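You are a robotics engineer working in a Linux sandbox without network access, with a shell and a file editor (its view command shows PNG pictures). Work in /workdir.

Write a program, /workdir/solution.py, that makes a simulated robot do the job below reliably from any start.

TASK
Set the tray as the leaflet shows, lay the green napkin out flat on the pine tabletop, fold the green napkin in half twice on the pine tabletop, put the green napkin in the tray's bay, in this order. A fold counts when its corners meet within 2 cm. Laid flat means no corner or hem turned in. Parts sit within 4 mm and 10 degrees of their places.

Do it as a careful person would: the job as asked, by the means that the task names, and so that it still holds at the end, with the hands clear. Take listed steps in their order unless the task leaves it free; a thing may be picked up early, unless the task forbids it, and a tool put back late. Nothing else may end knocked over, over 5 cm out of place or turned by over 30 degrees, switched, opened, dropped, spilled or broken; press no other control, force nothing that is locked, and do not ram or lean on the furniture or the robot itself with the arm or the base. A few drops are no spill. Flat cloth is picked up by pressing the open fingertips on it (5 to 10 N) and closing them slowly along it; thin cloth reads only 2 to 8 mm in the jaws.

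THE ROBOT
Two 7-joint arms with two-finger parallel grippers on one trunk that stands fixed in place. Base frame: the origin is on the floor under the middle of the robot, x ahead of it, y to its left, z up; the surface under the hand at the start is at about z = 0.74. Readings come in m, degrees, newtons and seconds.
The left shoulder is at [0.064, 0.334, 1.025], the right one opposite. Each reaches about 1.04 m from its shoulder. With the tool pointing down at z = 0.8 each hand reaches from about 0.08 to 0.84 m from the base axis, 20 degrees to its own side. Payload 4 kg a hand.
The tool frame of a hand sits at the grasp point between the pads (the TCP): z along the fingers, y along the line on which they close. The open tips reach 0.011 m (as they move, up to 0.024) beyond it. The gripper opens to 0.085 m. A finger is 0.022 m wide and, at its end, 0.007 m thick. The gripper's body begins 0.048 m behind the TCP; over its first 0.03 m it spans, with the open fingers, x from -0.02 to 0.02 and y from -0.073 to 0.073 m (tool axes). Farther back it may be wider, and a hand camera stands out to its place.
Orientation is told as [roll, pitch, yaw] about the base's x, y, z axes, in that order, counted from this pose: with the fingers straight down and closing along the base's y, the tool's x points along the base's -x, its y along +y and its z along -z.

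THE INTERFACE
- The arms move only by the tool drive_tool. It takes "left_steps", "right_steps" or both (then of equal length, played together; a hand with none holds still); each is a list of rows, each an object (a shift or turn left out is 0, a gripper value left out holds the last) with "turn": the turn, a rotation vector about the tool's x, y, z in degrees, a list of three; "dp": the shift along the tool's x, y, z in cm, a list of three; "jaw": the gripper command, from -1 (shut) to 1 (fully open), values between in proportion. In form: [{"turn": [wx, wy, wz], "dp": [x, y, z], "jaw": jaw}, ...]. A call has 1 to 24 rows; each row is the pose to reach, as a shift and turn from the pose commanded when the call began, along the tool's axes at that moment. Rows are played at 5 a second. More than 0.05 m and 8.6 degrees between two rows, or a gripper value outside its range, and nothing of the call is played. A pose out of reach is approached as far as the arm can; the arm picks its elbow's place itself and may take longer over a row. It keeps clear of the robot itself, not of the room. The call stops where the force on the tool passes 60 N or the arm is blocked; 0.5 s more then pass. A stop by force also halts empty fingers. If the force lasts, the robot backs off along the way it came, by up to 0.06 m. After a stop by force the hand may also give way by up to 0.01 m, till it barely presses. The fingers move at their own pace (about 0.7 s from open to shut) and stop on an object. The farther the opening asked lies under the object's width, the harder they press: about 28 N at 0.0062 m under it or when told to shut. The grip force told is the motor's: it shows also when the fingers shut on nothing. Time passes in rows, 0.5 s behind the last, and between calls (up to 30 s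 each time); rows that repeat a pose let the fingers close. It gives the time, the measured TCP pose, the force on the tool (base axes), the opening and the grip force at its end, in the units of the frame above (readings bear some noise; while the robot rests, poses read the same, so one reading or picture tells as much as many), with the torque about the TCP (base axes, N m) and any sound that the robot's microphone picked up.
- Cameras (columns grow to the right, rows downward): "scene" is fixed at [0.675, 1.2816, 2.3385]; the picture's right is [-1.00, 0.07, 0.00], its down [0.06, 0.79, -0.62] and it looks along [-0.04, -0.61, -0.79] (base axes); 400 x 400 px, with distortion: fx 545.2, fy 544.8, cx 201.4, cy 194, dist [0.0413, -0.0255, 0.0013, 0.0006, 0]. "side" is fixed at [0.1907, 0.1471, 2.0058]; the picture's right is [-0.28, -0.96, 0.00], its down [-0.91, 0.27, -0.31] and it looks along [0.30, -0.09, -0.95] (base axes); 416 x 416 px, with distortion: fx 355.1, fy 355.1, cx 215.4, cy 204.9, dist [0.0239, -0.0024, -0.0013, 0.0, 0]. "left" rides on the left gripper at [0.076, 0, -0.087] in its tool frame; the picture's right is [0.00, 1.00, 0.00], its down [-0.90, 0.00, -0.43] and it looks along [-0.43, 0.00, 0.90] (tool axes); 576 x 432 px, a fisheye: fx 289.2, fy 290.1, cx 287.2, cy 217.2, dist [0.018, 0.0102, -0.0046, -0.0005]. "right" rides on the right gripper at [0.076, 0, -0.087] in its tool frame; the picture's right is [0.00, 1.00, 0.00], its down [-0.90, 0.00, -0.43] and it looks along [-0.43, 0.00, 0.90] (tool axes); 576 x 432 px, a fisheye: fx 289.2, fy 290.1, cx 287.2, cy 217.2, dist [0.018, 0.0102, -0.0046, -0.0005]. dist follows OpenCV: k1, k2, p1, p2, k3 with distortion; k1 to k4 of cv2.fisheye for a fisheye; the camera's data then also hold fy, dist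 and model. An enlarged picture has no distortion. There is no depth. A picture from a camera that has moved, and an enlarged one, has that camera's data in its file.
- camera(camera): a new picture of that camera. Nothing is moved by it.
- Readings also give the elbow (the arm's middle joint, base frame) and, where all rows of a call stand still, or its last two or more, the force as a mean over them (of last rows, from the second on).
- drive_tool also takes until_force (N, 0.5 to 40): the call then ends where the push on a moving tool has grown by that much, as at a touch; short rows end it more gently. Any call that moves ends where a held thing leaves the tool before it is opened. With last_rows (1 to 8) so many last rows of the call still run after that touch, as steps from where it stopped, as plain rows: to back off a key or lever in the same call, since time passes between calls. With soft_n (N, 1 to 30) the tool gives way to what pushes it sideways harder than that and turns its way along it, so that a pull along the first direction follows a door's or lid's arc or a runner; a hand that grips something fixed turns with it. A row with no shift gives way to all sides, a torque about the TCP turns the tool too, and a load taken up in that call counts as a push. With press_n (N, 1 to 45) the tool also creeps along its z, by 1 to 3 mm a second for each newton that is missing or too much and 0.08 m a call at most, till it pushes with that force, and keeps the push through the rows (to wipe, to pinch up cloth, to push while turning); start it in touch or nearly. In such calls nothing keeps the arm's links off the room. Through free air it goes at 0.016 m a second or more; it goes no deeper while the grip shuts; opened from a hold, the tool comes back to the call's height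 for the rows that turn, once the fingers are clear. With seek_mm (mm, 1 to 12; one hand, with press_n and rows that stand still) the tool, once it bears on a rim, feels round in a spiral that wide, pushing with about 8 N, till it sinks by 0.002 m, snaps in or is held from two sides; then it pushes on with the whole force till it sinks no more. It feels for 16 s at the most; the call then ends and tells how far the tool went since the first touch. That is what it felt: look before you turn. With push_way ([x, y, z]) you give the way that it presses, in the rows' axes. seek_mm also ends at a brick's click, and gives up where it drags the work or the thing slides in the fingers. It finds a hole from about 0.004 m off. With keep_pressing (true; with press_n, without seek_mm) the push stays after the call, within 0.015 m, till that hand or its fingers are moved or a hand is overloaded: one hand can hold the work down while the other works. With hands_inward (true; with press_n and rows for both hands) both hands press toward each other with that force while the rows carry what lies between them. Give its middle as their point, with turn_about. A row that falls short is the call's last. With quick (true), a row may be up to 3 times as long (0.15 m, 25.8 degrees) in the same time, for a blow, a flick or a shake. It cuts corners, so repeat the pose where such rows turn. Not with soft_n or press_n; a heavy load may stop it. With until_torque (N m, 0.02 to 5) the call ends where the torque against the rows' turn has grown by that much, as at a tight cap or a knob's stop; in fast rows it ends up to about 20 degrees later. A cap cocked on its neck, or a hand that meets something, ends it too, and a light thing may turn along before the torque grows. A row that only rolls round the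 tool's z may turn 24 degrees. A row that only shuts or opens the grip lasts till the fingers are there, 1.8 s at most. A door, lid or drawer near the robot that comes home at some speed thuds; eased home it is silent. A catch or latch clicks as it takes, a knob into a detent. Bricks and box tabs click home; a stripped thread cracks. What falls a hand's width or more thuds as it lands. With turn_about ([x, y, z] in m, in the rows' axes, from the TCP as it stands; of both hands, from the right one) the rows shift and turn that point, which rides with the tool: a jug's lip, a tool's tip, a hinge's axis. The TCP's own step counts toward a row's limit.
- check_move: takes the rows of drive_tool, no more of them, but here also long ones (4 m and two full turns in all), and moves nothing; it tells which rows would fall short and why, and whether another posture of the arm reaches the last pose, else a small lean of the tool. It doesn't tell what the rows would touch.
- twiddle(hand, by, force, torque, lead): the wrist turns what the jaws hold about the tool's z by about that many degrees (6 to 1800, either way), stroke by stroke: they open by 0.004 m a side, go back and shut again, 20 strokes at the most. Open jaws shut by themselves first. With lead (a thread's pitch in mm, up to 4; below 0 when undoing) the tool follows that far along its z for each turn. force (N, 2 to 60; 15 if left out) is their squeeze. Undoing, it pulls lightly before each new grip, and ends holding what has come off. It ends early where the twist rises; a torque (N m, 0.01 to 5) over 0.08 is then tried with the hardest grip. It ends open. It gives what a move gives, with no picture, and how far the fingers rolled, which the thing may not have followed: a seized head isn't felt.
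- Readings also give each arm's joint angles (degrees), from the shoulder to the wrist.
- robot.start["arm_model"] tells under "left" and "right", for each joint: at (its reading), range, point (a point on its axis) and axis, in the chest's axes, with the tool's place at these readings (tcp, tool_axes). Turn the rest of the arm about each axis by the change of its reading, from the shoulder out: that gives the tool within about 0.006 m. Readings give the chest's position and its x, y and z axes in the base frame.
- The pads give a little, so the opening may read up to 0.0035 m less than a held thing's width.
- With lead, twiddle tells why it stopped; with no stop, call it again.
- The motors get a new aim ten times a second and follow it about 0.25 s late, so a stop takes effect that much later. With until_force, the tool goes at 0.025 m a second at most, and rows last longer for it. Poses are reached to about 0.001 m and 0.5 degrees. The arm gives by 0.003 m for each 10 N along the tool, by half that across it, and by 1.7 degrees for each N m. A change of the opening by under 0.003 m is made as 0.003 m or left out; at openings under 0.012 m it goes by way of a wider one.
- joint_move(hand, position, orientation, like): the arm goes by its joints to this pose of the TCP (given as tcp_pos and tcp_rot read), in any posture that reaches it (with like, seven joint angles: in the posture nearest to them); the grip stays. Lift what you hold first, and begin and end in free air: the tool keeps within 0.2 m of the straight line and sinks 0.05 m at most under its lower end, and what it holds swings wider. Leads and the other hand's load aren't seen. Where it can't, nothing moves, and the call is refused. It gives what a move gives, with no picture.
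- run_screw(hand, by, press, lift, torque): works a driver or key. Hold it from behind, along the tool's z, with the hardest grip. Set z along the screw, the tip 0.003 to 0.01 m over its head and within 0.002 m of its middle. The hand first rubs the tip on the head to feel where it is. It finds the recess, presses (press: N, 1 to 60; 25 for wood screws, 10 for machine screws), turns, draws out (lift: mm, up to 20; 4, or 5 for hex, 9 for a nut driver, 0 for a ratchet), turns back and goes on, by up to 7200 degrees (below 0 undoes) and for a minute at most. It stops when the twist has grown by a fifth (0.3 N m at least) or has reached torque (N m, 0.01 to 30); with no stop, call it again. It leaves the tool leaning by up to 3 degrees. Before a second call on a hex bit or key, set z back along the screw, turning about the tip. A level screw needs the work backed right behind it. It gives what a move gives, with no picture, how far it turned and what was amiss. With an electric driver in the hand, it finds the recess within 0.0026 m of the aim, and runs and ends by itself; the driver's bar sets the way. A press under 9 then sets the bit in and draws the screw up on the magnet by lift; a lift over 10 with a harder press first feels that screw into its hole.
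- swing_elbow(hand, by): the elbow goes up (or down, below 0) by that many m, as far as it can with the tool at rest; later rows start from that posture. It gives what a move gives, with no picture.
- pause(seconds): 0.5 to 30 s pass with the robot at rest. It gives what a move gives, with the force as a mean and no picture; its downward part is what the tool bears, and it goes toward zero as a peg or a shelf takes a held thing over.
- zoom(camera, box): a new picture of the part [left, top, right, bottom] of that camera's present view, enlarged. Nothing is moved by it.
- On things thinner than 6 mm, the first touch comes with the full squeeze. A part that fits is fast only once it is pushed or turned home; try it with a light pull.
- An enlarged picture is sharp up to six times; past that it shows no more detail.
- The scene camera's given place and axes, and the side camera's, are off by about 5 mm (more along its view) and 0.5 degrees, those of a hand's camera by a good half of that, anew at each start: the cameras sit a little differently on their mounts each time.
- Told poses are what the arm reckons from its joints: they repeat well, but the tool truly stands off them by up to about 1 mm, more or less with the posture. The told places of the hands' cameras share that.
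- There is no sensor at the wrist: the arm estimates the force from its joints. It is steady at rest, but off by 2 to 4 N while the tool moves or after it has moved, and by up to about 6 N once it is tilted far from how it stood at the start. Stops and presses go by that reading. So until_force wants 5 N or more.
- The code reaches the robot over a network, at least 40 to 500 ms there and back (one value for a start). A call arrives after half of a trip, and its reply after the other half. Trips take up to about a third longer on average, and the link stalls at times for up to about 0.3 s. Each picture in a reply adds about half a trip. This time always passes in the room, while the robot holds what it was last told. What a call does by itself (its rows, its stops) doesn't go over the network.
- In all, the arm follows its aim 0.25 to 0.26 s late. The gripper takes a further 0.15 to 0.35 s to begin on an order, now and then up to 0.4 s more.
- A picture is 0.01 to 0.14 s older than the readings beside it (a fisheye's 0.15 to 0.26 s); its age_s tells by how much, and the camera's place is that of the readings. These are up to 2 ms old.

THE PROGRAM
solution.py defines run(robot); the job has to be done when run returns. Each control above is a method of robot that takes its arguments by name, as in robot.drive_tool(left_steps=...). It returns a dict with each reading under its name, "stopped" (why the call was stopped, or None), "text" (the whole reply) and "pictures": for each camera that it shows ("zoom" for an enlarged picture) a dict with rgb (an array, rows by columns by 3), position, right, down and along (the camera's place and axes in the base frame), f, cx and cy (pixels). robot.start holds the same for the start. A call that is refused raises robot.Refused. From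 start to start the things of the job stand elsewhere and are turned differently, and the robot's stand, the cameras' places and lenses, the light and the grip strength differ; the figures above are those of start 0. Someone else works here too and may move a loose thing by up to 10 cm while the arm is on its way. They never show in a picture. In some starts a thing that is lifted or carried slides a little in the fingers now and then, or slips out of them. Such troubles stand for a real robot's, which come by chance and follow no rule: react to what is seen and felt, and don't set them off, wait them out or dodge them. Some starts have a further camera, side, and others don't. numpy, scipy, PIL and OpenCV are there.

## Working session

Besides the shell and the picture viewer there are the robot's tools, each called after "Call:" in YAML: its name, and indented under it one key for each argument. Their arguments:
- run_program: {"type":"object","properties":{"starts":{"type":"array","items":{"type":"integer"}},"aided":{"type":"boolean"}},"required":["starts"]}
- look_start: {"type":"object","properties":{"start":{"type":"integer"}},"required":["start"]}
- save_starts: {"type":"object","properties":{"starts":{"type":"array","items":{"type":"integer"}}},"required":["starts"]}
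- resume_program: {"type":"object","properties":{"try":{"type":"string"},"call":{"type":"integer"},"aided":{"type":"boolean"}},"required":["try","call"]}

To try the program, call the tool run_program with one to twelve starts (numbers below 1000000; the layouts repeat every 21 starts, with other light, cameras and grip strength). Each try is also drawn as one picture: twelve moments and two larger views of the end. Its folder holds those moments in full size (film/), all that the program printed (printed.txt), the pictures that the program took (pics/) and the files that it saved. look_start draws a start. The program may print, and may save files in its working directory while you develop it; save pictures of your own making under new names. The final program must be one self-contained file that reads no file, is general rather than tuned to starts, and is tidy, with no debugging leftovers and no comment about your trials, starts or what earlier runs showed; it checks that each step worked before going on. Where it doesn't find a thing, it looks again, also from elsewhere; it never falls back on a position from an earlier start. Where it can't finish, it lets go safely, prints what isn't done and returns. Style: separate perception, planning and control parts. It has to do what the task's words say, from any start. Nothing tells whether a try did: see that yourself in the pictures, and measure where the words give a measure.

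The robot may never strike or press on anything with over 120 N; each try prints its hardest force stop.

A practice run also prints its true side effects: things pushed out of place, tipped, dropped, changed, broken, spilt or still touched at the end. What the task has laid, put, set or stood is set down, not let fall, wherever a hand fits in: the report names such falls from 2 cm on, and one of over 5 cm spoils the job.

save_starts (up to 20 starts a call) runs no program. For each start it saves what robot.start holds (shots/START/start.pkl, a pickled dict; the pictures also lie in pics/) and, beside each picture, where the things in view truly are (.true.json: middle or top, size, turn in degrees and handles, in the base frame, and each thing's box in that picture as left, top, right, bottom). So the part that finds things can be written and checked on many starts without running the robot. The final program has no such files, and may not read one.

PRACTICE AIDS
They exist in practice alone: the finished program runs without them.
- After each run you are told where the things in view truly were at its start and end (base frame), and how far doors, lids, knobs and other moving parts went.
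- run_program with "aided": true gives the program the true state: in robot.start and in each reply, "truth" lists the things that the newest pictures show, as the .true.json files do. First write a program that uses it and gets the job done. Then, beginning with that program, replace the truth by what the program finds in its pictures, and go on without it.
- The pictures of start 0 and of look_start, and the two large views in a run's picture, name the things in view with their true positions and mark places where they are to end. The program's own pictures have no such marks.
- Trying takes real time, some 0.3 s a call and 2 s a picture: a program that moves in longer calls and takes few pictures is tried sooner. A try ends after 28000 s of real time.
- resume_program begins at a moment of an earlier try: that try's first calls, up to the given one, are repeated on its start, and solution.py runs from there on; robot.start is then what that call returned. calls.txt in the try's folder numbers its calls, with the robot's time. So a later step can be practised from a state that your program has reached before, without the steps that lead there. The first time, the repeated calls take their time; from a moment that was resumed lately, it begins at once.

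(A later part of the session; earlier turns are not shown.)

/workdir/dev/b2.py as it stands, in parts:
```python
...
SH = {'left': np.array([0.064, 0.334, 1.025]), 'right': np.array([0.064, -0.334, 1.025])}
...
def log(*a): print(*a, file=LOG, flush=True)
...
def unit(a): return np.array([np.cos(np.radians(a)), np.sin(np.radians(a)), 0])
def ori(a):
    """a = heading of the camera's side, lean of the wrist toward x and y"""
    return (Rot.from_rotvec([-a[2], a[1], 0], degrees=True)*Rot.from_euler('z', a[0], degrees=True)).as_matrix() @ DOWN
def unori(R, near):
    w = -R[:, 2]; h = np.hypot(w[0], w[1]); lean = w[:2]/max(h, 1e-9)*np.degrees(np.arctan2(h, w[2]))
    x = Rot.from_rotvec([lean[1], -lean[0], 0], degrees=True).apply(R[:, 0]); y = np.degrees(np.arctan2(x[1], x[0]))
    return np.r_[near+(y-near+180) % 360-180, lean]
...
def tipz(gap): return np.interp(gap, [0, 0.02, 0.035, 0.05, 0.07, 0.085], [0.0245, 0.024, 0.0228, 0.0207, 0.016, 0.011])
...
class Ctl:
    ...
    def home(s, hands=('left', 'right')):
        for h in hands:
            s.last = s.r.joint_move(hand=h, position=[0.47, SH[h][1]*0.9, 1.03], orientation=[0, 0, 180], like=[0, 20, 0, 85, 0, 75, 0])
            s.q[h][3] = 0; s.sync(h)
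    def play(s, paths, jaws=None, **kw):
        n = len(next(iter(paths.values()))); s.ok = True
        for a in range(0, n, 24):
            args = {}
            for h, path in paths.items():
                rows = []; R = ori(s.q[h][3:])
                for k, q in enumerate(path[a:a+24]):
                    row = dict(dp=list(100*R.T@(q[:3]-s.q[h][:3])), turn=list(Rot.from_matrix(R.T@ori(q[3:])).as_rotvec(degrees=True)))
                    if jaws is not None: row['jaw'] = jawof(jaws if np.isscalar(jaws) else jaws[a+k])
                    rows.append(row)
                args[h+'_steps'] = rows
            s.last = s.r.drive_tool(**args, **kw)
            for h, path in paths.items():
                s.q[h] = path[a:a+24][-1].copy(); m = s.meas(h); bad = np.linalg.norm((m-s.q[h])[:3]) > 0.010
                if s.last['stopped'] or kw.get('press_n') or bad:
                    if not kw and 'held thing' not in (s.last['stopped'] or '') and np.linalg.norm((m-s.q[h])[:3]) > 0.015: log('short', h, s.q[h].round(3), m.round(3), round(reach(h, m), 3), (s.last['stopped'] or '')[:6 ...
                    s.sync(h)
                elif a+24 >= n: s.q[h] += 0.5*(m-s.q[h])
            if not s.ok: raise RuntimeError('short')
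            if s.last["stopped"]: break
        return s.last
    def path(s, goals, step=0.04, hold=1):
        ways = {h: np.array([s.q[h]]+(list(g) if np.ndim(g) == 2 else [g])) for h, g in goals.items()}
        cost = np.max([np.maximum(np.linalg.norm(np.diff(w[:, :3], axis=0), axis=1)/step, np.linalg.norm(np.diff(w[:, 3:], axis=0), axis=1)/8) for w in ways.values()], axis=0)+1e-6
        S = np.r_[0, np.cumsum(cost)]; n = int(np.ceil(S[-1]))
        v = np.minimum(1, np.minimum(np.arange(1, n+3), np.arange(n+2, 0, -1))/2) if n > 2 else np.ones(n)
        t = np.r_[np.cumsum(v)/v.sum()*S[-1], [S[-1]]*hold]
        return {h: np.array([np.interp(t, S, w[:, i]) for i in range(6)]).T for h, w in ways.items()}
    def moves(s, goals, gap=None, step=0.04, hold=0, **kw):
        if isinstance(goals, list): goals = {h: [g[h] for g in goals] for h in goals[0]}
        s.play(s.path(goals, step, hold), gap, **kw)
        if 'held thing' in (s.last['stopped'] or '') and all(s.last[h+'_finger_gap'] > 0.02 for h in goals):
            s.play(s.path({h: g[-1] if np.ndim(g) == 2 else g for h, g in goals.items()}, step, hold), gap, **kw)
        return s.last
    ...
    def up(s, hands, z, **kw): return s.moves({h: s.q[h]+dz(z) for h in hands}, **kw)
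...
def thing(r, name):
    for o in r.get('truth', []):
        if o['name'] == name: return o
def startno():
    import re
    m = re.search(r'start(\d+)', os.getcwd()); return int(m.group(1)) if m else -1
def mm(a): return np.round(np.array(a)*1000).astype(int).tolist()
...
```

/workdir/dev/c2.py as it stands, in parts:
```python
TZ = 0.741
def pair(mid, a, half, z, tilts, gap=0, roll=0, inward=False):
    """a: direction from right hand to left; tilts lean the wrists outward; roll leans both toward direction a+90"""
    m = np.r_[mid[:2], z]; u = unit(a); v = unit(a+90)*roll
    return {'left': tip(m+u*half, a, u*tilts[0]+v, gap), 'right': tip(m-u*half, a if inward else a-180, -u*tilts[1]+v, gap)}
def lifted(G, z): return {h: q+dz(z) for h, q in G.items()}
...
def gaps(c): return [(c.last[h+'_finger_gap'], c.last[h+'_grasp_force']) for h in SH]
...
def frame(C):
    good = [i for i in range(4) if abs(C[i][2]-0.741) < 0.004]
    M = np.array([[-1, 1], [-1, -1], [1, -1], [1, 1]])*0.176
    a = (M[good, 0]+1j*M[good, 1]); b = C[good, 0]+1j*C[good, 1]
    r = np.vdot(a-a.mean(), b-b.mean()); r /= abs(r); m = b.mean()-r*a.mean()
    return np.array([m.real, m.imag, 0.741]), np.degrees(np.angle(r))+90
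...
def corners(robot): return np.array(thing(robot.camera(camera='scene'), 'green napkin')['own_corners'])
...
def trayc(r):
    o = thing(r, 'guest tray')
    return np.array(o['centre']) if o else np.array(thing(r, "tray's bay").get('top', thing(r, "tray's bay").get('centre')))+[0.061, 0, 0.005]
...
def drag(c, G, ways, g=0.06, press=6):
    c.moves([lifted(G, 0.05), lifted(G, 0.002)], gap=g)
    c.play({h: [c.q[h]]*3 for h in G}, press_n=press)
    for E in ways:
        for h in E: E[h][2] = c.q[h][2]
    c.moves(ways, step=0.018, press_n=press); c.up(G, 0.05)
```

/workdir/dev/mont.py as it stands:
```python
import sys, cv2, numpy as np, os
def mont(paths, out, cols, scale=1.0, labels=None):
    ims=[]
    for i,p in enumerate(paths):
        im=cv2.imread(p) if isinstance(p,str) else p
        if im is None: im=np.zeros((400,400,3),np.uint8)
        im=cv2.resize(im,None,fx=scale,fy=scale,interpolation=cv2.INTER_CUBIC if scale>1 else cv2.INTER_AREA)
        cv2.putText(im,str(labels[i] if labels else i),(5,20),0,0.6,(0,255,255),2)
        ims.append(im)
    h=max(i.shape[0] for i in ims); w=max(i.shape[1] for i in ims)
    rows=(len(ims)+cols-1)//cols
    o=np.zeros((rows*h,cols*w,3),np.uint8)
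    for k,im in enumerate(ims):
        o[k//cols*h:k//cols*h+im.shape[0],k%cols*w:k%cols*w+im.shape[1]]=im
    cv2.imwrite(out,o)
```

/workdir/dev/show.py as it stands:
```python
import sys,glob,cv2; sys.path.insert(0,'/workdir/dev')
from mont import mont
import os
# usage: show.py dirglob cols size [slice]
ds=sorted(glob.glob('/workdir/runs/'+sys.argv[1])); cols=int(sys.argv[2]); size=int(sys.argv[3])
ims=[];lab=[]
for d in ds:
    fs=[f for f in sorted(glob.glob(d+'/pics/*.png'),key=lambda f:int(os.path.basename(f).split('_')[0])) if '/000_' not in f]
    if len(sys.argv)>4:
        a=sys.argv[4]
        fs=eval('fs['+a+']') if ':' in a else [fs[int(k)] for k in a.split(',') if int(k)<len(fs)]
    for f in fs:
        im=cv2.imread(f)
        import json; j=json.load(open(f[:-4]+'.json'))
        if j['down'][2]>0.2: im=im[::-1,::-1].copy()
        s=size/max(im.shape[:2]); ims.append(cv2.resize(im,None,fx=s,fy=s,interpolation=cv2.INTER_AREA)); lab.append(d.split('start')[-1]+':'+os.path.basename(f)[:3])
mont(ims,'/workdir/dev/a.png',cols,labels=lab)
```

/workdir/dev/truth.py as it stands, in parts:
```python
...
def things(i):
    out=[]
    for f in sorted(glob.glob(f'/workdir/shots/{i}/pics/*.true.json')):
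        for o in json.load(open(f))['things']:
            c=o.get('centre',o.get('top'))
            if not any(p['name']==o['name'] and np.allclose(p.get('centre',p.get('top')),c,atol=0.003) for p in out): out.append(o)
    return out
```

View /workdir/runs/019_start23/film.png

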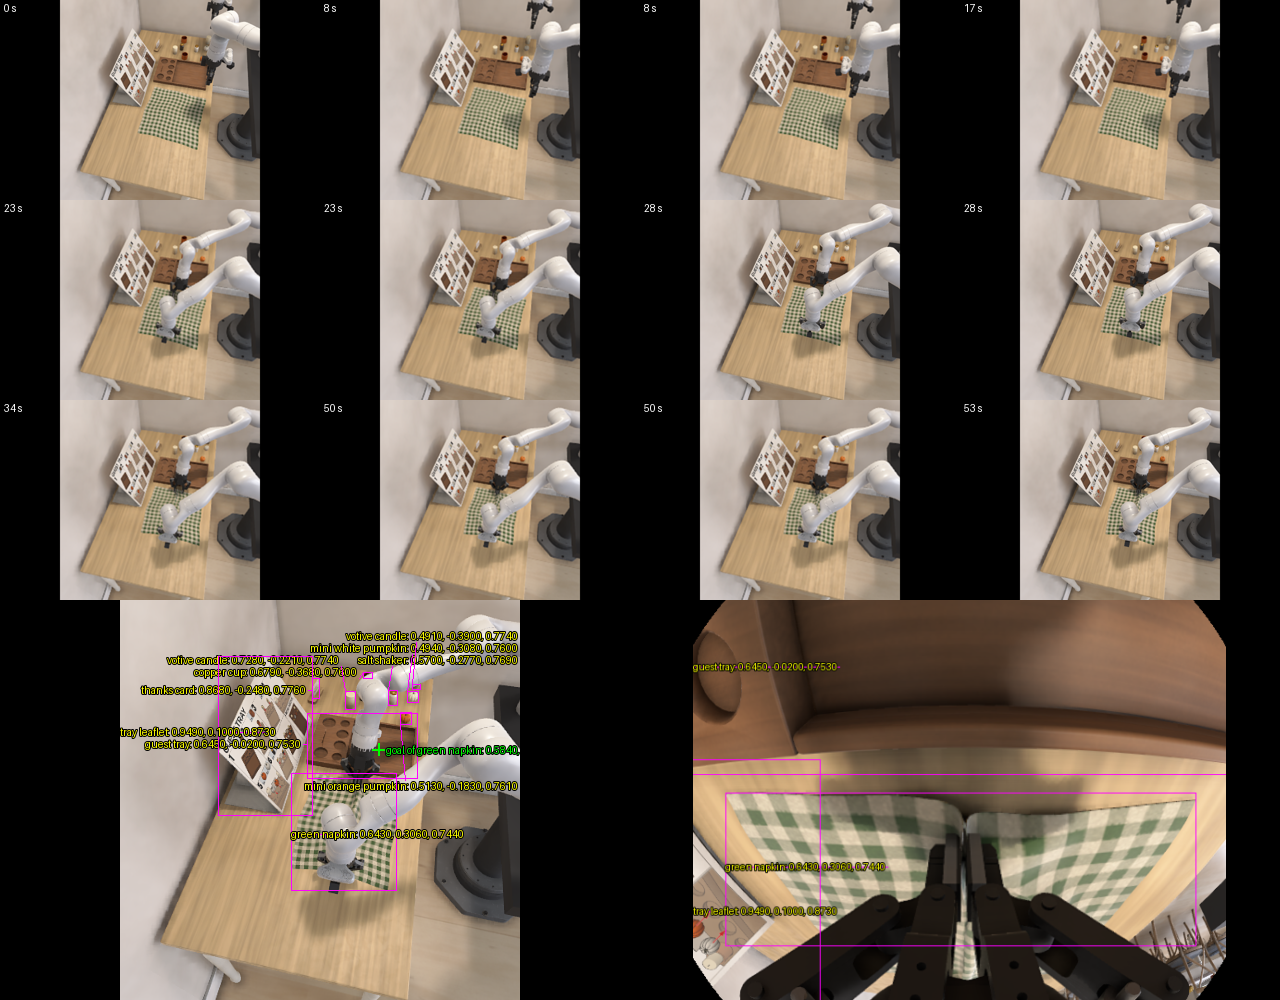

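```bash
cd /workdir
cat dev/truth.py; python3 - <<'E'
import sys; sys.path.insert(0,'dev')
from truth import things
import numpy as np, pickle
for i in range(21):
    T=things(i); T=T if isinstance(T,list) else list(T.values())
    n=[o for o in T if o['name']=='green napkin'][0]; tb=[o for o in T if 'tabletop' in o['name']][0]
    xe=(tb.get('top') or tb.get('centre'))[0]-0.31
    C=np.array(n['own_corners'])
    for k,c in enumerate(C):
        if c[0]<xe+0.005:
            # flat prediction
            p=C[(k+1)%4]+C[(k-1)%4]-C[(k+2)%4]
            print(i,k,'flat over',round((xe-p[0])*1000),'actual',round((xe-c[0])*1000),'drop',round((0.741-c[2])*1000))
print(tb)
s=pickle.load(open('shots/0/start.pkl','rb')); print(s['arm_model']['right'])
E
```

```text
import json,glob,numpy as np
def things(i):
    out=[]
    for f in sorted(glob.glob(f'/workdir/shots/{i}/pics/*.true.json')):
        for o in json.load(open(f))['things']:
            c=o.get('centre',o.get('top'))
            if not any(p['name']==o['name'] and np.allclose(p.get('centre',p.get('top')),c,atol=0.003) for p in out): out.append(o)
    return out
3 0 flat over 50 actual 38 drop 28
4 0 flat over -4 actual -3 drop 0
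4 1 flat over 3 actual 2 drop 0
5 0 flat over 84 actual 32 drop 66
6 1 flat over 55 actual 33 drop 38
7 0 flat over 22 actual 23 drop 0
8 1 flat over 62 actual 33 drop 46
9 1 flat over 32 actual 29 drop 7
10 1 flat over 44 actual 34 drop 22
12 1 flat over 3 actual 3 drop 0
13 1 flat over 46 actual 34 drop 24
16 1 flat over 6 actual 5 drop 0
17 0 flat over 55 actual 35 drop 34
18 0 flat over 42 actual 39 drop 11
19 1 flat over 8 actual 6 drop 0
20 0 flat over 33 actual 33 drop 6
{'name': 'pine tabletop', 'top': [0.64, 0.05, 0.74], 'size': [1.18, 0.62], 'yaw': -90.0}
{'at': [28.91, 24.93, 53.27, 88.91, -20.25, 76.45, -153.41], 'range': [[-175.0, 175.0], [-126.0, 126.0], [-175.0, 175.0], [2.0, 145.0], [-175.0, 175.0], [-117.0, 117.0], [-175.0, 175.0]], 'point': [[0.06, -0.33, -0.1284], [0.0626, -0.3347, 0.0], [0.1433, -0.2974, 0.1908], [0.2231, -0.249, 0.3794], [0.4065, -0.3342, 0.3283], [0.4986, -0.3801, 0.3034], [0.4985, -0.3801, 0.136]], 'axis': [[0.0, 0.0, 1.0], [-0.4835, 0.8754, 0.0], [-0.3689, -0.2038, -0.9068], [0.3471, 0.8749, -0.3378], [-0.8691, 0.4354, 0.2348], [0.4476, 0.8942, -0.0014], [0.0011, 0.001, 1.0]], 'slides': [False, False, False, False, False, False, False], 'tcp': [0.4984, -0.3803, -0.0061], 'tool_axes': [[-1.0, 0.0001, 0.0011], [0.0001, 1.0, -0.001], [-0.0011, -0.001, -1.0]]}
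```

```bash
cd /workdir; python3 - <<'E'
import sys; sys.path.insert(0,'dev')
import cv2,glob
from mont import mont
ims=[cv2.resize(cv2.imread(f'shots/{i}/pics/000_scene.png'),(400,400)) for i in (1,3,6,10,12,14)]
mont(ims,'dev/a.png',3)
E
```

```text
(no output)
```

View /workdir/dev/a.png

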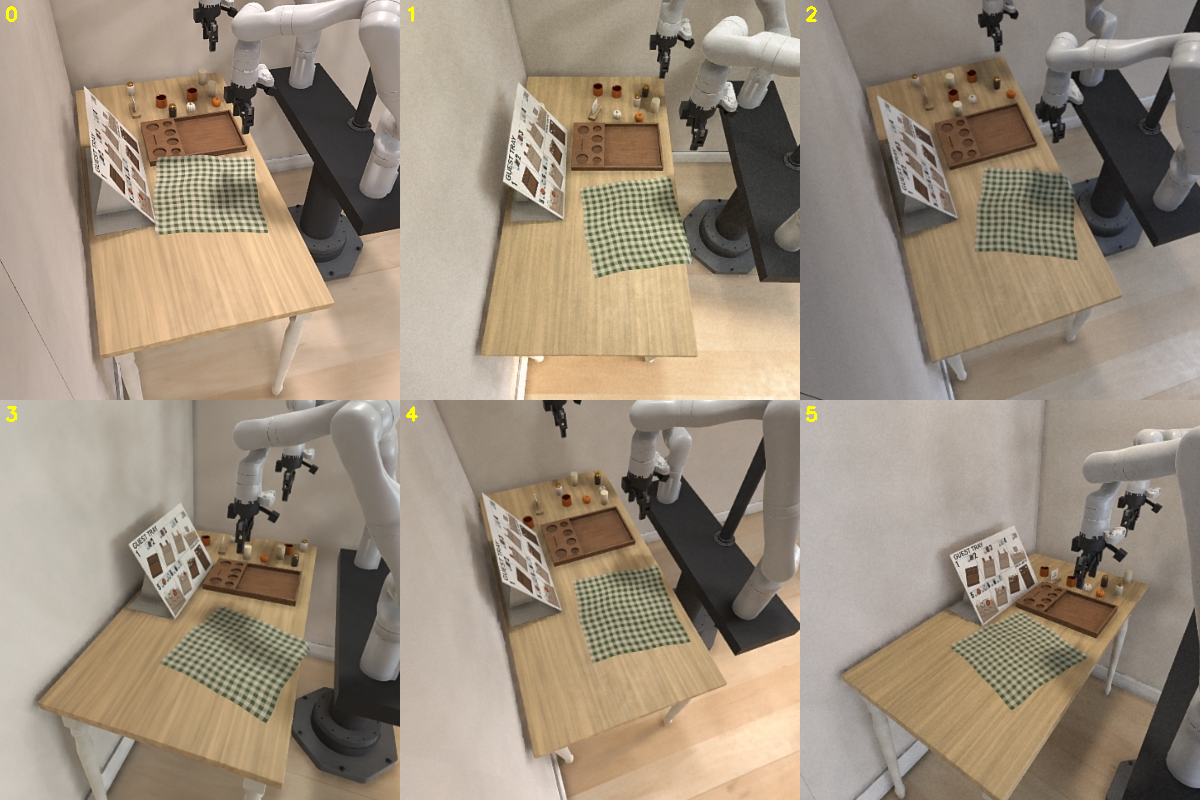

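```bash
cd /workdir; cat > dev/c3.py <<'E'
def facepose(h, p, beta=62, tau=60, phi=0, gap=0, a=0):
    """fingertips at p; hand comes in beta off the cloth's direction, tau from upright; all pitched by phi, turned by a"""
    s = 1 if h == 'left' else -1; lam = 180-s*beta; head = lam+s*90
    R = Rot.from_euler('yz', [phi, a], degrees=True).as_matrix() @ ori(np.r_[head, unit(lam)[:2]*tau])
    return np.r_[np.array(p)-R[:, 2]*tipz(gap), unori(R, head)]
def joints(c): return [np.round(c.last[h+'_joint angles']).astype(int).tolist() for h in SH]
def facegrab(c, pts, beta, tau, g=0.04, inset=0.02):
    u = {h: unit(180-(1 if h == 'left' else -1)*beta) for h in pts}
    f = lambda back, up: {h: facepose(h, pts[h]+u[h]*back+[0, 0, up], beta, tau, gap=0.02) for h in pts}
    c.moves(f(0.05, 0.10), gap=g); c.moves([f(0.05, 0), f(0.03, 0)], hold=1); log('pre', joints(c))
    c.moves(f(0, 0), step=0.012, hold=1)
    c.play({h: [c.q[h]]*5 for h in pts}, [0.025, 0.012, 0, 0, 0]); log('grab', gaps(c), c.last['stopped'])
def facerelease(c, hands, beta, g=0.03):
    c.play({h: [c.q[h]]*3 for h in hands}, g)
    u = {h: unit(180-(1 if h == 'left' else -1)*beta) for h in hands}
    c.moves({h: c.q[h]+np.r_[u[h]*0.05, 0, 0, 0] for h in hands}, step=0.015); c.up(hands, 0.12, hold=1)
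E
cat > dev/m.py <<'E'
def main(robot):
    c = Ctl(robot); v = startno(); var = v//21
    C = np.array(thing(robot.start, 'green napkin')['own_corners']); t = trayc(robot.start); xe = t[0]-0.215
    beta, tau, ov, phi = [(62, 60, 0.030, 50), (62, 52, 0.030, 50), (50, 60, 0.030, 60), (70, 60, 0.034, 30)][var % 4]
    log('start', v, 'xe', xe, beta, tau, ov, phi); c.home()
    m, a = frame(C); goal = np.array([xe+0.175-ov, 0.33, TZ]); t0 = (5, 20)
    G = pair(m, a, 0.13, TZ, t0, 0.06, inward=True); c.moves(lifted(G, 0.12), gap=0.06)
    drag(c, G, [pair(goal, 90, 0.13, TZ, t0, 0.06, inward=True)]); c.up(G, 0.08)
    C = corners(robot); log('edge', mm(C-[xe, 0.33, TZ]))
    pts = {'left': np.array([xe-0.012, C[0][1]-0.02, 0.739]), 'right': np.array([xe-0.012, C[1][1]+0.02, 0.739])}
    facegrab(c, pts, beta, tau)
    for h in SH: robot.camera(camera=h)
    C = corners(robot); log('held', mm(C-[xe, 0.33, TZ])); L = 0.35-(ov-0.012)
    def f(x, z, ph, d={'left': 0, 'right': 0}): return {h: facepose(h, np.array([x, pts[h][1], z])+d[h], beta, tau, ph) for h in pts}
    c.moves([f(xe-0.012, TZ+0.02, 0), f(xe, TZ+0.12, phi*0.8), f(xe-0.02, TZ+L+0.01, phi)], step=0.022, hold=2); log('hang', joints(c), gaps(c))
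    C = corners(robot); log('hang', mm(C-[xe, 0.33, TZ]))
    c.moves([f(xe-0.03, TZ+L-0.035, phi), f(xe+0.02, TZ+L-0.04, phi), f(xe+0.10, TZ+L-0.10, phi), f(xe+0.15, TZ+0.165, phi)], step=0.018, hold=1)
    C = corners(robot); log('half', mm(C-[xe, 0.33, TZ]))
    xt = (C[2][0]+C[3][0])/2+ov-0.012
    c.moves([f(xe+0.09, TZ+0.125, phi*0.7), f(xt+0.045, TZ+0.07, phi*0.4), f(xt+0.012, TZ+0.03, 0)], step=0.018, hold=1)
    C = corners(robot); log('near', mm(C-[xe, 0.33, TZ]))
    for h in SH: robot.camera(camera=h)
    d = {'left': (C[3]-C[0])*[1, 1, 0], 'right': (C[2]-C[1])*[1, 1, 0]}; dy = (d['left'][1]+d['right'][1])/2
    for h in d: d[h][1] = dy
    c.moves(f(xt+0.012, TZ+0.008, 0, d), step=0.01, hold=1)
    C = corners(robot); log('laid', mm(C-[xe, 0.33, TZ]))
    facerelease(c, SH, beta)
    C = corners(robot); log('free', mm(C-[xe, 0.33, TZ]), 'ERR1', mm(C[3]-C[0]), mm(C[2]-C[1]))
E
python3 - <<'E'
s=open('dev/b2.py').read()
s=s.replace("(s.last['stopped'] or '')[:60]); s.ok = False","(s.last['stopped'] or '')[:60], s.last['text'][:300], s.last[h+'_joint angles']); s.ok = False")
open('dev/b2.py','w').write(s)
E
cat dev/b2.py dev/c2.py dev/c3.py dev/m.py > solution.py; python3 -c "import ast;ast.parse(open('solution.py').read())"
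```

```text
(no output)
```

Call:
run_program:
  starts: [12,2,31,50,84,70]
  aided: true

```text
start 12: the program ran to its end; ended at 32 s after 10 calls; force stops 0; side effects: none; picture: runs/020_start12/film.png
truly, at the start (base frame, m): copper cup middle [0.52, -0.454, 0.76], turned -143.0 degrees; copper cup middle [0.72, -0.371, 0.76], turned -10.0 degrees; salt shaker middle [0.535, -0.534, 0.769], turned 126.0 degrees; pepper shaker middle [0.333, -0.546, 0.769], turned -28.0 degrees; mini white pumpkin middle [0.335, -0.467, 0.76], turned 98.0 degrees; mini orange pumpkin middle [0.428, -0.431, 0.761], turned -106.0 degrees; thanks card middle [0.657, -0.466, 0.776], turned -91.0 degrees; votive candle middle [0.443, -0.577, 0.774], turned 81.0 degrees; votive candle middle [0.351, -0.399, 0.774], turned 75.0 degrees; green napkin middle [0.473, 0.18, 0.74], its own corners [[0.313, 0.381, 0.741], [0.277, 0.029, 0.741], [0.625, -0.012, 0.741], [0.661, 0.339, 0.741]], 100% lying open; pine tabletop top [0.59, -0.05, 0.74], turned -90.0 degrees; tray's bay top [0.434, -0.22, 0.748], turned -90.0 degrees; card block middle [0.657, -0.466, 0.748], turned -91.0 degrees; guest tray middle [0.495, -0.22, 0.753], turned -90.0 degrees
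truly, at the end (base frame, m): copper cup middle [0.52, -0.454, 0.76], turned -143.0 degrees; copper cup middle [0.72, -0.371, 0.76], turned -10.0 degrees; salt shaker middle [0.535, -0.534, 0.769], turned 126.0 degrees; pepper shaker middle [0.333, -0.546, 0.769], turned -28.0 degrees; mini white pumpkin middle [0.335, -0.467, 0.76], turned 98.0 degrees; mini orange pumpkin middle [0.428, -0.431, 0.761], turned -106.0 degrees; thanks card middle [0.657, -0.466, 0.776], turned -91.0 degrees; votive candle middle [0.443, -0.577, 0.774], turned 81.0 degrees; votive candle middle [0.351, -0.399, 0.774], turned 75.0 degrees; green napkin middle [0.432, 0.326, 0.74], its own corners [[0.249, 0.505, 0.733], [0.258, 0.151, 0.739], [0.606, 0.154, 0.741], [0.597, 0.507, 0.741]], 100% lying open; pine tabletop top [0.59, -0.05, 0.74], turned -90.0 degrees; tray's bay top [0.434, -0.22, 0.748], turned -90.0 degrees; guest tray middle [0.495, -0.22, 0.753], turned -90.0 degrees

start 2: the program ran to its end; ended at 46 s after 17 calls; force stops 0; side effects: gt napkin is still touched; picture: runs/020_start2/film.png
truly, at the start (base frame, m): copper cup middle [0.647, -0.184, 0.76], turned 45.0 degrees; copper cup middle [0.679, -0.368, 0.76], turned 62.0 degrees; salt shaker middle [0.57, -0.277, 0.769], turned -19.0 degrees; pepper shaker middle [0.683, -0.275, 0.769], turned 87.0 degrees; mini white pumpkin middle [0.494, -0.308, 0.76], turned -145.0 degrees; mini orange pumpkin middle [0.513, -0.183, 0.761], turned -105.0 degrees; thanks card middle [0.868, -0.248, 0.776], turned -101.0 degrees; votive candle middle [0.728, -0.221, 0.774], turned -90.0 degrees; votive candle middle [0.491, -0.39, 0.774], turned -114.0 degrees; green napkin middle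 [0.645, 0.318, 0.74], its own corners [[0.477, 0.512, 0.741], [0.455, 0.16, 0.741], [0.805, 0.132, 0.741], [0.827, 0.484, 0.741]], 100% lying open; pine tabletop top [0.74, 0.15, 0.74], turned -90.0 degrees; tray's bay top [0.584, -0.02, 0.748], turned -90.0 degrees; guest tray middle [0.645, -0.02, 0.753], turned -90.0 degrees
truly, at the end (base frame, m): copper cup middle [0.647, -0.184, 0.76], turned 45.0 degrees; copper cup middle [0.679, -0.368, 0.76], turned 62.0 degrees; salt shaker middle [0.57, -0.277, 0.769], turned -19.0 degrees; pepper shaker middle [0.683, -0.275, 0.769], turned 87.0 degrees; mini white pumpkin middle [0.494, -0.308, 0.76], turned -145.0 degrees; mini orange pumpkin middle [0.513, -0.183, 0.761], turned -105.0 degrees; thanks card middle [0.868, -0.248, 0.776], turned -101.0 degrees; votive candle middle [0.728, -0.221, 0.774], turned -90.0 degrees; votive candle middle [0.491, -0.39, 0.774], turned -114.0 degrees; green napkin middle [0.441, 0.315, 0.882], its own corners [[0.415, 0.5, 1.049], [0.417, 0.157, 1.063], [0.491, 0.132, 0.741], [0.493, 0.486, 0.741]], 28% lying open; pine tabletop top [0.74, 0.15, 0.74], turned -90.0 degrees; tray's bay top [0.584, -0.02, 0.748], turned -90.0 degrees; guest tray middle [0.645, -0.02, 0.753], turned -90.0 degrees

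start 31: the program ran to its end; ended at 63 s after 29 calls; force stops 0; side effects: gt napkin is still touched; picture: runs/020_start31/film.png
truly, at the start (base frame, m): copper cup middle [0.397, -0.331, 0.76], turned 167.0 degrees; copper cup middle [0.792, -0.293, 0.76], turned 160.0 degrees; salt shaker middle [0.331, -0.376, 0.769], turned 50.0 degrees; pepper shaker middle [0.354, -0.221, 0.769], turned -115.0 degrees; mini white pumpkin middle [0.669, -0.36, 0.76], turned -26.0 degrees; mini orange pumpkin middle [0.487, -0.212, 0.761], turned -82.0 degrees; thanks card middle [0.693, -0.256, 0.776], turned -82.0 degrees; votive candle middle [0.567, -0.215, 0.774], turned -94.0 degrees; votive candle middle [0.424, -0.267, 0.774], turned -180.0 degrees; green napkin middle [0.455, 0.393, 0.74], its own corners [[0.33, 0.617, 0.741], [0.246, 0.276, 0.719], [0.573, 0.177, 0.741], [0.666, 0.518, 0.741]], 100% lying open; pine tabletop top [0.59, 0.15, 0.74], turned -90.0 degrees; tray's bay top [0.434, -0.02, 0.748], turned -90.0 degrees; guest tray middle [0.495, -0.02, 0.753], turned -90.0 degrees; tray leaflet middle [0.793, 0.101, 0.873], turned -91.0 degrees; card block middle [0.693, -0.256, 0.748], turned -82.0 degrees
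truly, at the end (base frame, m): copper cup middle [0.397, -0.331, 0.76], turned 167.0 degrees; copper cup middle [0.792, -0.293, 0.76], turned 160.0 degrees; salt shaker middle [0.331, -0.376, 0.769], turned 50.0 degrees; pepper shaker middle [0.354, -0.221, 0.769], turned -115.0 degrees; mini white pumpkin middle [0.669, -0.36, 0.76], turned -26.0 degrees; mini orange pumpkin middle [0.487, -0.212, 0.761], turned -82.0 degrees; thanks card middle [0.693, -0.256, 0.776], turned -82.0 degrees; votive candle middle [0.567, -0.215, 0.774], turned -94.0 degrees; votive candle middle [0.424, -0.267, 0.774], turned -180.0 degrees; green napkin middle [0.299, 0.267, 0.726], its own corners [[0.25, 0.438, 0.701], [0.262, 0.101, 0.751], [0.267, 0.087, 0.659], [0.266, 0.436, 0.636]], 37% lying open; pine tabletop top [0.59, 0.15, 0.74], turned -90.0 degrees; tray's bay top [0.434, -0.02, 0.748], turned -90.0 degrees; guest tray middle [0.495, -0.02, 0.753], turned -90.0 degrees

start 50: the program ran to its end; ended at 45 s after 17 calls; force stops 0; side effects: gt napkin is still touched; picture: runs/020_start50/film.png
truly, at the start (base frame, m): copper cup middle [0.455, -0.464, 0.76], turned 3.0 degrees; copper cup middle [0.443, -0.585, 0.76], turned 118.0 degrees; salt shaker middle [0.392, -0.513, 0.769], turned -170.0 degrees; pepper shaker middle [0.395, -0.379, 0.769], turned 76.0 degrees; mini white pumpkin middle [0.674, -0.585, 0.76], turned -112.0 degrees; mini orange pumpkin middle [0.477, -0.396, 0.761], turned -92.0 degrees; thanks card middle [0.758, -0.47, 0.776], turned -112.0 degrees; votive candle middle [0.84, -0.533, 0.774], turned 131.0 degrees; votive candle middle [0.58, -0.418, 0.774], turned -136.0 degrees; green napkin middle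 [0.551, 0.112, 0.74], its own corners [[0.465, 0.354, 0.741], [0.347, 0.034, 0.695], [0.631, -0.105, 0.763], [0.778, 0.198, 0.741]], 100% lying open; pine tabletop top [0.69, -0.05, 0.74], turned -90.0 degrees; tray's bay top [0.534, -0.22, 0.748], turned -90.0 degrees
truly, at the end (base frame, m): copper cup middle [0.455, -0.464, 0.76], turned 3.0 degrees; copper cup middle [0.443, -0.585, 0.76], turned 118.0 degrees; salt shaker middle [0.392, -0.513, 0.769], turned -170.0 degrees; pepper shaker middle [0.395, -0.379, 0.769], turned 76.0 degrees; mini white pumpkin middle [0.674, -0.585, 0.76], turned -112.0 degrees; mini orange pumpkin middle [0.477, -0.396, 0.761], turned -92.0 degrees; thanks card middle [0.758, -0.47, 0.776], turned -112.0 degrees; votive candle middle [0.84, -0.533, 0.774], turned 131.0 degrees; votive candle middle [0.58, -0.418, 0.774], turned -136.0 degrees; green napkin middle [0.386, 0.32, 0.883], its own corners [[0.368, 0.502, 1.056], [0.371, 0.155, 1.064], [0.44, 0.142, 0.741], [0.44, 0.492, 0.741]], 26% lying open; pine tabletop top [0.69, -0.05, 0.74], turned -90.0 degrees; tray's bay top [0.534, -0.22, 0.748], turned -90.0 degrees

start 84: the program ran to its end; ended at 76 s after 29 calls; force stops 0; side effects: gt napkin on the floor; picture: runs/020_start84/film.png
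truly, at the start (base frame, m): copper cup middle [0.554, -0.364, 0.76], turned -65.0 degrees; copper cup middle [0.787, -0.336, 0.76], turned 67.0 degrees; salt shaker middle [0.378, -0.365, 0.769], turned -26.0 degrees; pepper shaker middle [0.375, -0.511, 0.769], turned -60.0 degrees; mini white pumpkin middle [0.466, -0.447, 0.76], turned -93.0 degrees; mini orange pumpkin middle [0.437, -0.367, 0.761], turned -81.0 degrees; thanks card middle [0.695, -0.387, 0.776], turned -85.0 degrees; votive candle middle [0.483, -0.529, 0.774], turned 29.0 degrees; votive candle middle [0.536, -0.445, 0.774], turned 42.0 degrees; green napkin middle [0.523, 0.171, 0.74], its own corners [[0.335, 0.346, 0.741], [0.351, -0.007, 0.741], [0.702, 0.003, 0.741], [0.686, 0.355, 0.741]], 100% lying open; pine tabletop top [0.64, 0.0, 0.74], turned -90.0 degrees; tray's bay top [0.484, -0.17, 0.748], turned -90.0 degrees; guest tray middle [0.545, -0.17, 0.753], turned -90.0 degrees; tray leaflet middle [0.849, -0.05, 0.873], turned -90.0 degrees; card block middle [0.695, -0.387, 0.748], turned -85.0 degrees
truly, at the end (base frame, m): copper cup middle [0.554, -0.364, 0.76], turned -65.0 degrees; copper cup middle [0.787, -0.336, 0.76], turned 67.0 degrees; salt shaker middle [0.378, -0.365, 0.769], turned -26.0 degrees; pepper shaker middle [0.375, -0.511, 0.769], turned -60.0 degrees; mini white pumpkin middle [0.466, -0.447, 0.76], turned -93.0 degrees; mini orange pumpkin middle [0.437, -0.367, 0.761], turned -81.0 degrees; thanks card middle [0.695, -0.387, 0.776], turned -85.0 degrees; votive candle middle [0.483, -0.529, 0.774], turned 29.0 degrees; votive candle middle [0.536, -0.445, 0.774], turned 42.0 degrees; green napkin middle [0.3, 0.42, 0.019], its own corners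 [[0.356, 0.345, 0.012], [0.279, 0.546, 0.003], [0.34, 0.588, 0.007], [0.336, 0.381, 0.032]], 22% lying open; pine tabletop top [0.64, 0.0, 0.74], turned -90.0 degrees; tray's bay top [0.484, -0.17, 0.748], turned -90.0 degrees; guest tray middle [0.545, -0.17, 0.753], turned -90.0 degrees

start 70: the program ran to its end; ended at 68 s after 30 calls; force stops 0; side effects: none; picture: runs/020_start70/film.png
truly, at the start (base frame, m): copper cup middle [0.383, -0.336, 0.76], turned -115.0 degrees; copper cup middle [0.587, -0.254, 0.76], turned 168.0 degrees; salt shaker middle [0.515, -0.292, 0.769], turned 90.0 degrees; pepper shaker middle [0.453, -0.352, 0.769], turned -86.0 degrees; mini white pumpkin middle [0.367, -0.241, 0.76], turned 33.0 degrees; mini orange pumpkin middle [0.459, -0.267, 0.761], turned -92.0 degrees; thanks card middle [0.703, -0.28, 0.776], turned -91.0 degrees; votive candle middle [0.804, -0.21, 0.774], turned 124.0 degrees; votive candle middle [0.613, -0.352, 0.774], turned 24.0 degrees; green napkin middle [0.524, 0.246, 0.74], its own corners [[0.307, 0.384, 0.741], [0.387, 0.04, 0.748], [0.73, 0.112, 0.741], [0.651, 0.456, 0.741]], 100% lying open; pine tabletop top [0.64, 0.1, 0.74], turned -90.0 degrees; tray's bay top [0.484, -0.07, 0.748], turned -90.0 degrees; guest tray middle [0.545, -0.07, 0.753], turned -90.0 degrees
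truly, at the end (base frame, m): copper cup middle [0.383, -0.336, 0.76], turned -115.0 degrees; copper cup middle [0.587, -0.254, 0.76], turned 168.0 degrees; salt shaker middle [0.515, -0.292, 0.769], turned 90.0 degrees; pepper shaker middle [0.453, -0.352, 0.769], turned -86.0 degrees; mini white pumpkin middle [0.367, -0.241, 0.76], turned 33.0 degrees; mini orange pumpkin middle [0.459, -0.267, 0.761], turned -92.0 degrees; thanks card middle [0.703, -0.28, 0.776], turned -91.0 degrees; votive candle middle [0.804, -0.21, 0.774], turned 124.0 degrees; votive candle middle [0.613, -0.352, 0.774], turned 24.0 degrees; green napkin middle [0.372, 0.316, 0.732], its own corners [[0.334, 0.481, 0.743], [0.308, 0.169, 0.738], [0.317, 0.149, 0.655], [0.321, 0.496, 0.676]], 42% lying open; pine tabletop top [0.64, 0.1, 0.74], turned -90.0 degrees; tray's bay top [0.485, -0.061, 0.748], turned -92.0 degrees; guest tray middle [0.546, -0.064, 0.753], turned -92.0 degrees
```

```bash
cd /workdir; for d in runs/020_*; do cat $d/log.txt; done
```

```text
start 12 xe 0.28 62 60 0.03 50
edge [[-31, 175, -8], [-22, -179, -2], [326, -176, 0], [317, 177, 0]]
short left [  0.235   0.547   0.851 208.    -28.168  52.977] [  0.251   0.541   0.853 198.07  -25.478  48.716] 0.437  time: 32.1
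left_tcp_pos: [0.2507, 0.541, 0.8532]
left_tcp_rot: [-54.6, -7.8, 22.1]
left_force: [1.1, 0.4, -1.9]
left_wrist_torque: [-0.22, 0.15, 0.03]
left_finger_gap: 0.0405
left_grasp_force: 0.1
left_joint angles: [-60.7, 49.7, 30.0, 108.6, -41.9, 88.7, -79.5]
left_elbow: [0.2121, 0.615, 1.2951]
r [-60.7, 49.7, 30.0, 108.6, -41.9, 88.7, -79.5]
short right [  0.235   0.109   0.851 152.    -28.168 -52.977] [  0.261   0.119   0.856 144.17  -23.928 -48.848] 0.243  time: 32.1
left_tcp_pos: [0.2507, 0.541, 0.8532]
left_tcp_rot: [-54.6, -7.8, 22.1]
left_force: [1.1, 0.4, -1.9]
left_wrist_torque: [-0.22, 0.15, 0.03]
left_finger_gap: 0.0405
left_grasp_force: 0.1
left_joint angles: [-60.7, 49.7, 30.0, 108.6, -41.9, 88.7, -79.5]
left_elbow: [0.2121, 0.615, 1.2951]
r [53.5, 41.9, -19.4, 144.9, -12.5, -61.4, 94.4]
, in play
    if not s.ok: raise RuntimeError('short')
                 ^^^^^^^^^^^^^^^^^^^^^^^^^^^
RuntimeError: short

start 2 xe 0.43000000000000005 62 60 0.03 50
edge [[-30, 176, -6], [-23, -178, -4], [322, -179, 0], [319, 175, 0]]
pre [[-52, 67, 21, 96, -59, 86, -96], [43, 64, -4, 130, 13, -72, 98]]
grab [(0.0027, 10.4), (0.0015, 24.7)] stopped in row 3 (left hand): the held thing left the tool; the commanded pose is now the measured one
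held [[-33, 172, 11], [-26, -175, 9], [322, -178, 0], [315, 176, 0]]
short left [  0.413   0.505   1.099 231.833   7.974  50.109] [  0.418   0.504   1.046 230.884   6.189  49.44 ] 0.6  time: 45.4
left_tcp_pos: [0.418, 0.5038, 1.0464]
left_tcp_rot: [-32.1, 40.4, 38.8]
left_force: [0.0, -0.5, -2.6]
left_wrist_torque: [-0.25, 0.24, 0.09]
left_finger_gap: 0.0015
left_grasp_force: 8.5
left_joint angles: [-34.6, 40.2, 23.1, 70.7, -37.0, 117.3, -175.3]
left_elbow: [0.2817, 0.4901, 1.3448 [-34.6, 40.2, 23.1, 70.7, -37.0, 117.3, -175.3]
short right [  0.413   0.153   1.099 128.167   7.974 -50.109] [  0.416   0.154   1.066 128.589   7.    -50.001] 0.518  time: 45.4
left_tcp_pos: [0.418, 0.5038, 1.0464]
left_tcp_rot: [-32.1, 40.4, 38.8]
left_force: [0.0, -0.5, -2.6]
left_wrist_torque: [-0.25, 0.24, 0.09]
left_finger_gap: 0.0015
left_grasp_force: 8.5
left_joint angles: [-34.6, 40.2, 23.1, 70.7, -37.0, 117.3, -175.3]
left_elbow: [0.2817, 0.4901, 1.3448 [-8.6, 57.2, -89.8, 89.8, 37.8, 42.4, 56.1]
, in play
    if not s.ok: raise RuntimeError('short')
                 ^^^^^^^^^^^^^^^^^^^^^^^^^^^
RuntimeError: short

start 31 xe 0.28 62 52 0.03 50
edge [[-24, 186, -3], [-29, -168, -9], [319, -181, 0], [323, 173, 0]]
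pre [[-58, 63, 34, 110, -51, 82, -78], [75, 58, 1, 139, -10, -69, 85]]
grab [(0.0036, 21.7), (0.0016, 21.6)] None
held [[-23, 179, 8], [-23, -154, 5], [312, -178, 0], [318, 175, 0]]
hang [[-57, 26, -2, 81, -13, 118, -175], [-5, 45, -91, 97, 26, 41, 50]] [(0.0016, 21.8), (0.0016, 21.4)]
hang [[-15, 176, 350], [-17, -154, 348], [17, -183, 13], [3, 169, 3]]
half [[156, 177, 175], [152, -154, 172], [12, -183, 0], [-2, 151, -58]]
near [[32, 177, 40], [31, -153, 36], [12, -183, 0], [-3, 152, -58]]
laid [[-4, 150, 18], [11, -180, 13], [-1, -188, 2], [-19, 152, -58]]
short left [  0.248   0.529   0.885 208.09  -24.662  45.78 ] [  0.248   0.529   0.777 208.103 -24.651  45.673] 0.419  time: 62.9
left_tcp_pos: [0.248, 0.529, 0.7766]
left_tcp_rot: [-51.9, -0.2, 28.2]
left_force: [-3.9, 0.2, -1.2]
left_wrist_torque: [0.29, -0.42, 0.41]
left_finger_gap: 0.0295
left_grasp_force: 0.0
left_joint angles: [-74.3, 54.2, 8.6, 111.7, -37.8, 67.5, -93.9]
left_elbow: [0.1471, 0.6611, 1.27]
rig [-74.3, 54.2, 8.6, 111.7, -37.8, 67.5, -93.9]
short right [  0.264   0.094   0.885 152.081 -24.355 -45.93 ] [  0.264   0.093   0.768 152.149 -24.348 -45.834] 0.238  time: 62.9
left_tcp_pos: [0.248, 0.529, 0.7766]
left_tcp_rot: [-51.9, -0.2, 28.2]
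left_force: [-3.9, 0.2, -1.2]
left_wrist_torque: [0.29, -0.42, 0.41]
left_finger_gap: 0.0295
left_grasp_force: 0.0
left_joint angles: [-74.3, 54.2, 8.6, 111.7, -37.8, 67.5, -93.9]
left_elbow: [0.1471, 0.6611, 1.27]
rig [25.6, 84.2, -58.7, 145.1, -19.7, -92.0, 149.5]
, in play
    if not s.ok: raise RuntimeError('short')
                 ^^^^^^^^^^^^^^^^^^^^^^^^^^^
RuntimeError: short

start 50 xe 0.38 50 60 0.03 60
edge [[-28, 177, -4], [-22, -176, -2], [326, -176, 1], [321, 173, 0]]
pre [[-60, 65, 22, 111, -63, 80, -85], [87, 68, 24, 135, -11, -72, 60]]
grab [(0.002, 42.0), (0.0015, 41.9)] None
held [[-27, 174, 10], [-23, -174, 10], [323, -172, 0], [314, 177, 0]]
short left [  0.364   0.503   1.101 243.751   9.75   41.817] [  0.367   0.501   1.059 242.798   7.469  41.455] 0.568  time: 45.4
left_tcp_pos: [0.3672, 0.5014, 1.0588]
left_tcp_rot: [-14.8, 39.9, 57.4]
left_force: [0.2, 0.6, 1.8]
left_wrist_torque: [0.29, 0.15, 0.12]
left_finger_gap: 0.0015
left_grasp_force: 41.9
left_joint angles: [-20.9, 35.2, 46.8, 79.6, -34.1, 117.5, -175.3]
left_elbow: [0.2869, 0.4249, 1.366]
 [-20.9, 35.2, 46.8, 79.6, -34.1, 117.5, -175.3]
short right [  0.364   0.158   1.101 116.249   9.75  -41.817] [  0.368   0.158   1.07  117.019   8.674 -41.981] 0.525  time: 45.4
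left_tcp_pos: [0.3672, 0.5014, 1.0588]
left_tcp_rot: [-14.8, 39.9, 57.4]
left_force: [0.2, 0.6, 1.8]
left_wrist_torque: [0.29, 0.15, 0.12]
left_finger_gap: 0.0015
left_grasp_force: 41.9
left_joint angles: [-20.9, 35.2, 46.8, 79.6, -34.1, 117.5, -175.3]
left_elbow: [0.2869, 0.4249, 1.366]
 [-3.4, 47.8, -83.7, 88.3, 28.5, 47.1, 44.0]
, in play
    if not s.ok: raise RuntimeError('short')
                 ^^^^^^^^^^^^^^^^^^^^^^^^^^^
RuntimeError: short

start 70 xe 0.33000000000000007 70 60 0.034 30
edge [[-34, 140, -2], [-20, -151, -4], [318, -179, 0], [314, 174, 0]]
pre [[-55, 66, 22, 104, -49, 83, -84], [54, 65, -3, 135, 12, -79, 97]]
grab [(0.0032, 43.9), (0.0017, 15.0)] None
held [[-34, 137, 9], [-22, -149, 9], [318, -179, 0], [313, 175, 0]]
hang [[-38, 26, 29, 91, -32, 118, -146], [-8, 44, -91, 108, 58, 24, 39]] [(0.0017, 44.0), (0.0017, 15.0)]
hang [[-27, 132, 354], [-14, -149, 347], [18, -182, 6], [0, 167, 18]]
half [[143, 133, 181], [155, -150, 175], [-14, -178, -70], [-7, 171, -58]]
near [[9, 133, 41], [23, -147, 40], [-10, -179, -71], [-3, 171, -58]]
laid [[-3, 137, 19], [-11, -145, 18], [-9, -179, -71], [-5, 170, -59]]
free [[4, 151, 2], [-22, -161, -3], [-13, -181, -86], [-9, 166, -65]] ERR1 [-13, 15, -67] [9, -20, -83]
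start 84 xe 0.33000000000000007 62 60 0.03 50
edge [[-31, 175, -10], [-24, -178, -5], [323, -177, 0], [317, 176, 0]]
pre [[-61, 65, 22, 104, -51, 83, -85], [42, 72, -27, 138, -3, -86, 116]]
grab [(0.0019, 41.8), (0.0056, 7.8)] None
held [[-34, 170, 9], [-26, -176, 6], [322, -175, 0], [312, 179, 0]]
hang [[-50, 29, 7, 80, -24, 118, -175], [-9, 30, -72, 101, -12, 31, 85]] [(0.0015, 41.7), (0.0007, 41.3)]
hang [[-20, 163, 355], [-20, -160, 352], [5, -175, 4], [15, 174, 9]]
half [[150, 164, 181], [148, -159, 175], [-17, -168, -73], [-10, 136, -6]]
near [[3, 165, 39], [8, -160, 34], [-22, -169, -75], [-10, 136, -6]]
laid [[-11, 146, 18], [-22, -179, 11], [-25, -163, -107], [-10, 140, -14]]
short left [  0.301   0.528   0.881 208.03  -28.338  52.972] [  0.301   0.528   0.772 208.042 -28.314  52.899] 0.455  time: 75.8
left_tcp_pos: [0.3007, 0.5281, 0.7725]
left_tcp_rot: [-60.0, -0.1, 28.1]
left_force: [-0.4, -3.2, -0.4]
left_wrist_torque: [0.17, -0.2, 0.09]
left_finger_gap: 0.0303
left_grasp_force: 0.0
left_joint angles: [-64.9, 61.5, 15.6, 104.6, -47.0, 80.0, -91.2]
left_elbow: [0.2121, 0.668, 1.2241] [-64.9, 61.5, 15.6, 104.6, -47.0, 80.0, -91.2]
short right [  0.285   0.09    0.881 152.063 -28.209 -52.969] [  0.285   0.091   0.761 152.158 -28.129 -52.998] 0.237  time: 75.8
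left_tcp_pos: [0.3007, 0.5281, 0.7725]
left_tcp_rot: [-60.0, -0.1, 28.1]
left_force: [-0.4, -3.2, -0.4]
left_wrist_torque: [0.17, -0.2, 0.09]
left_finger_gap: 0.0303
left_grasp_force: 0.0
left_joint angles: [-64.9, 61.5, 15.6, 104.6, -47.0, 80.0, -91.2]
left_elbow: [0.2121, 0.668, 1.2241] [12.9, 106.6, -64.7, 145.0, -0.4, -98.2, 175.2]
, in play
    if not s.ok: raise RuntimeError('short')
                 ^^^^^^^^^^^^^^^^^^^^^^^^^^^
RuntimeError: short
```

```bash
cd /workdir; python3 - <<'E'
s=open('dev/b2.py').read()
s=s.replace("s.last['text'][:300], s.last[h+'_joint angles']","s.last[h+'_joint angles']").replace("[-120:]","[-90:].strip().split('\\n')[-1]")
open('dev/b2.py','w').write(s)
E
python3 dev/show.py '020_start31' 4 340
```

```text
(no output)
```

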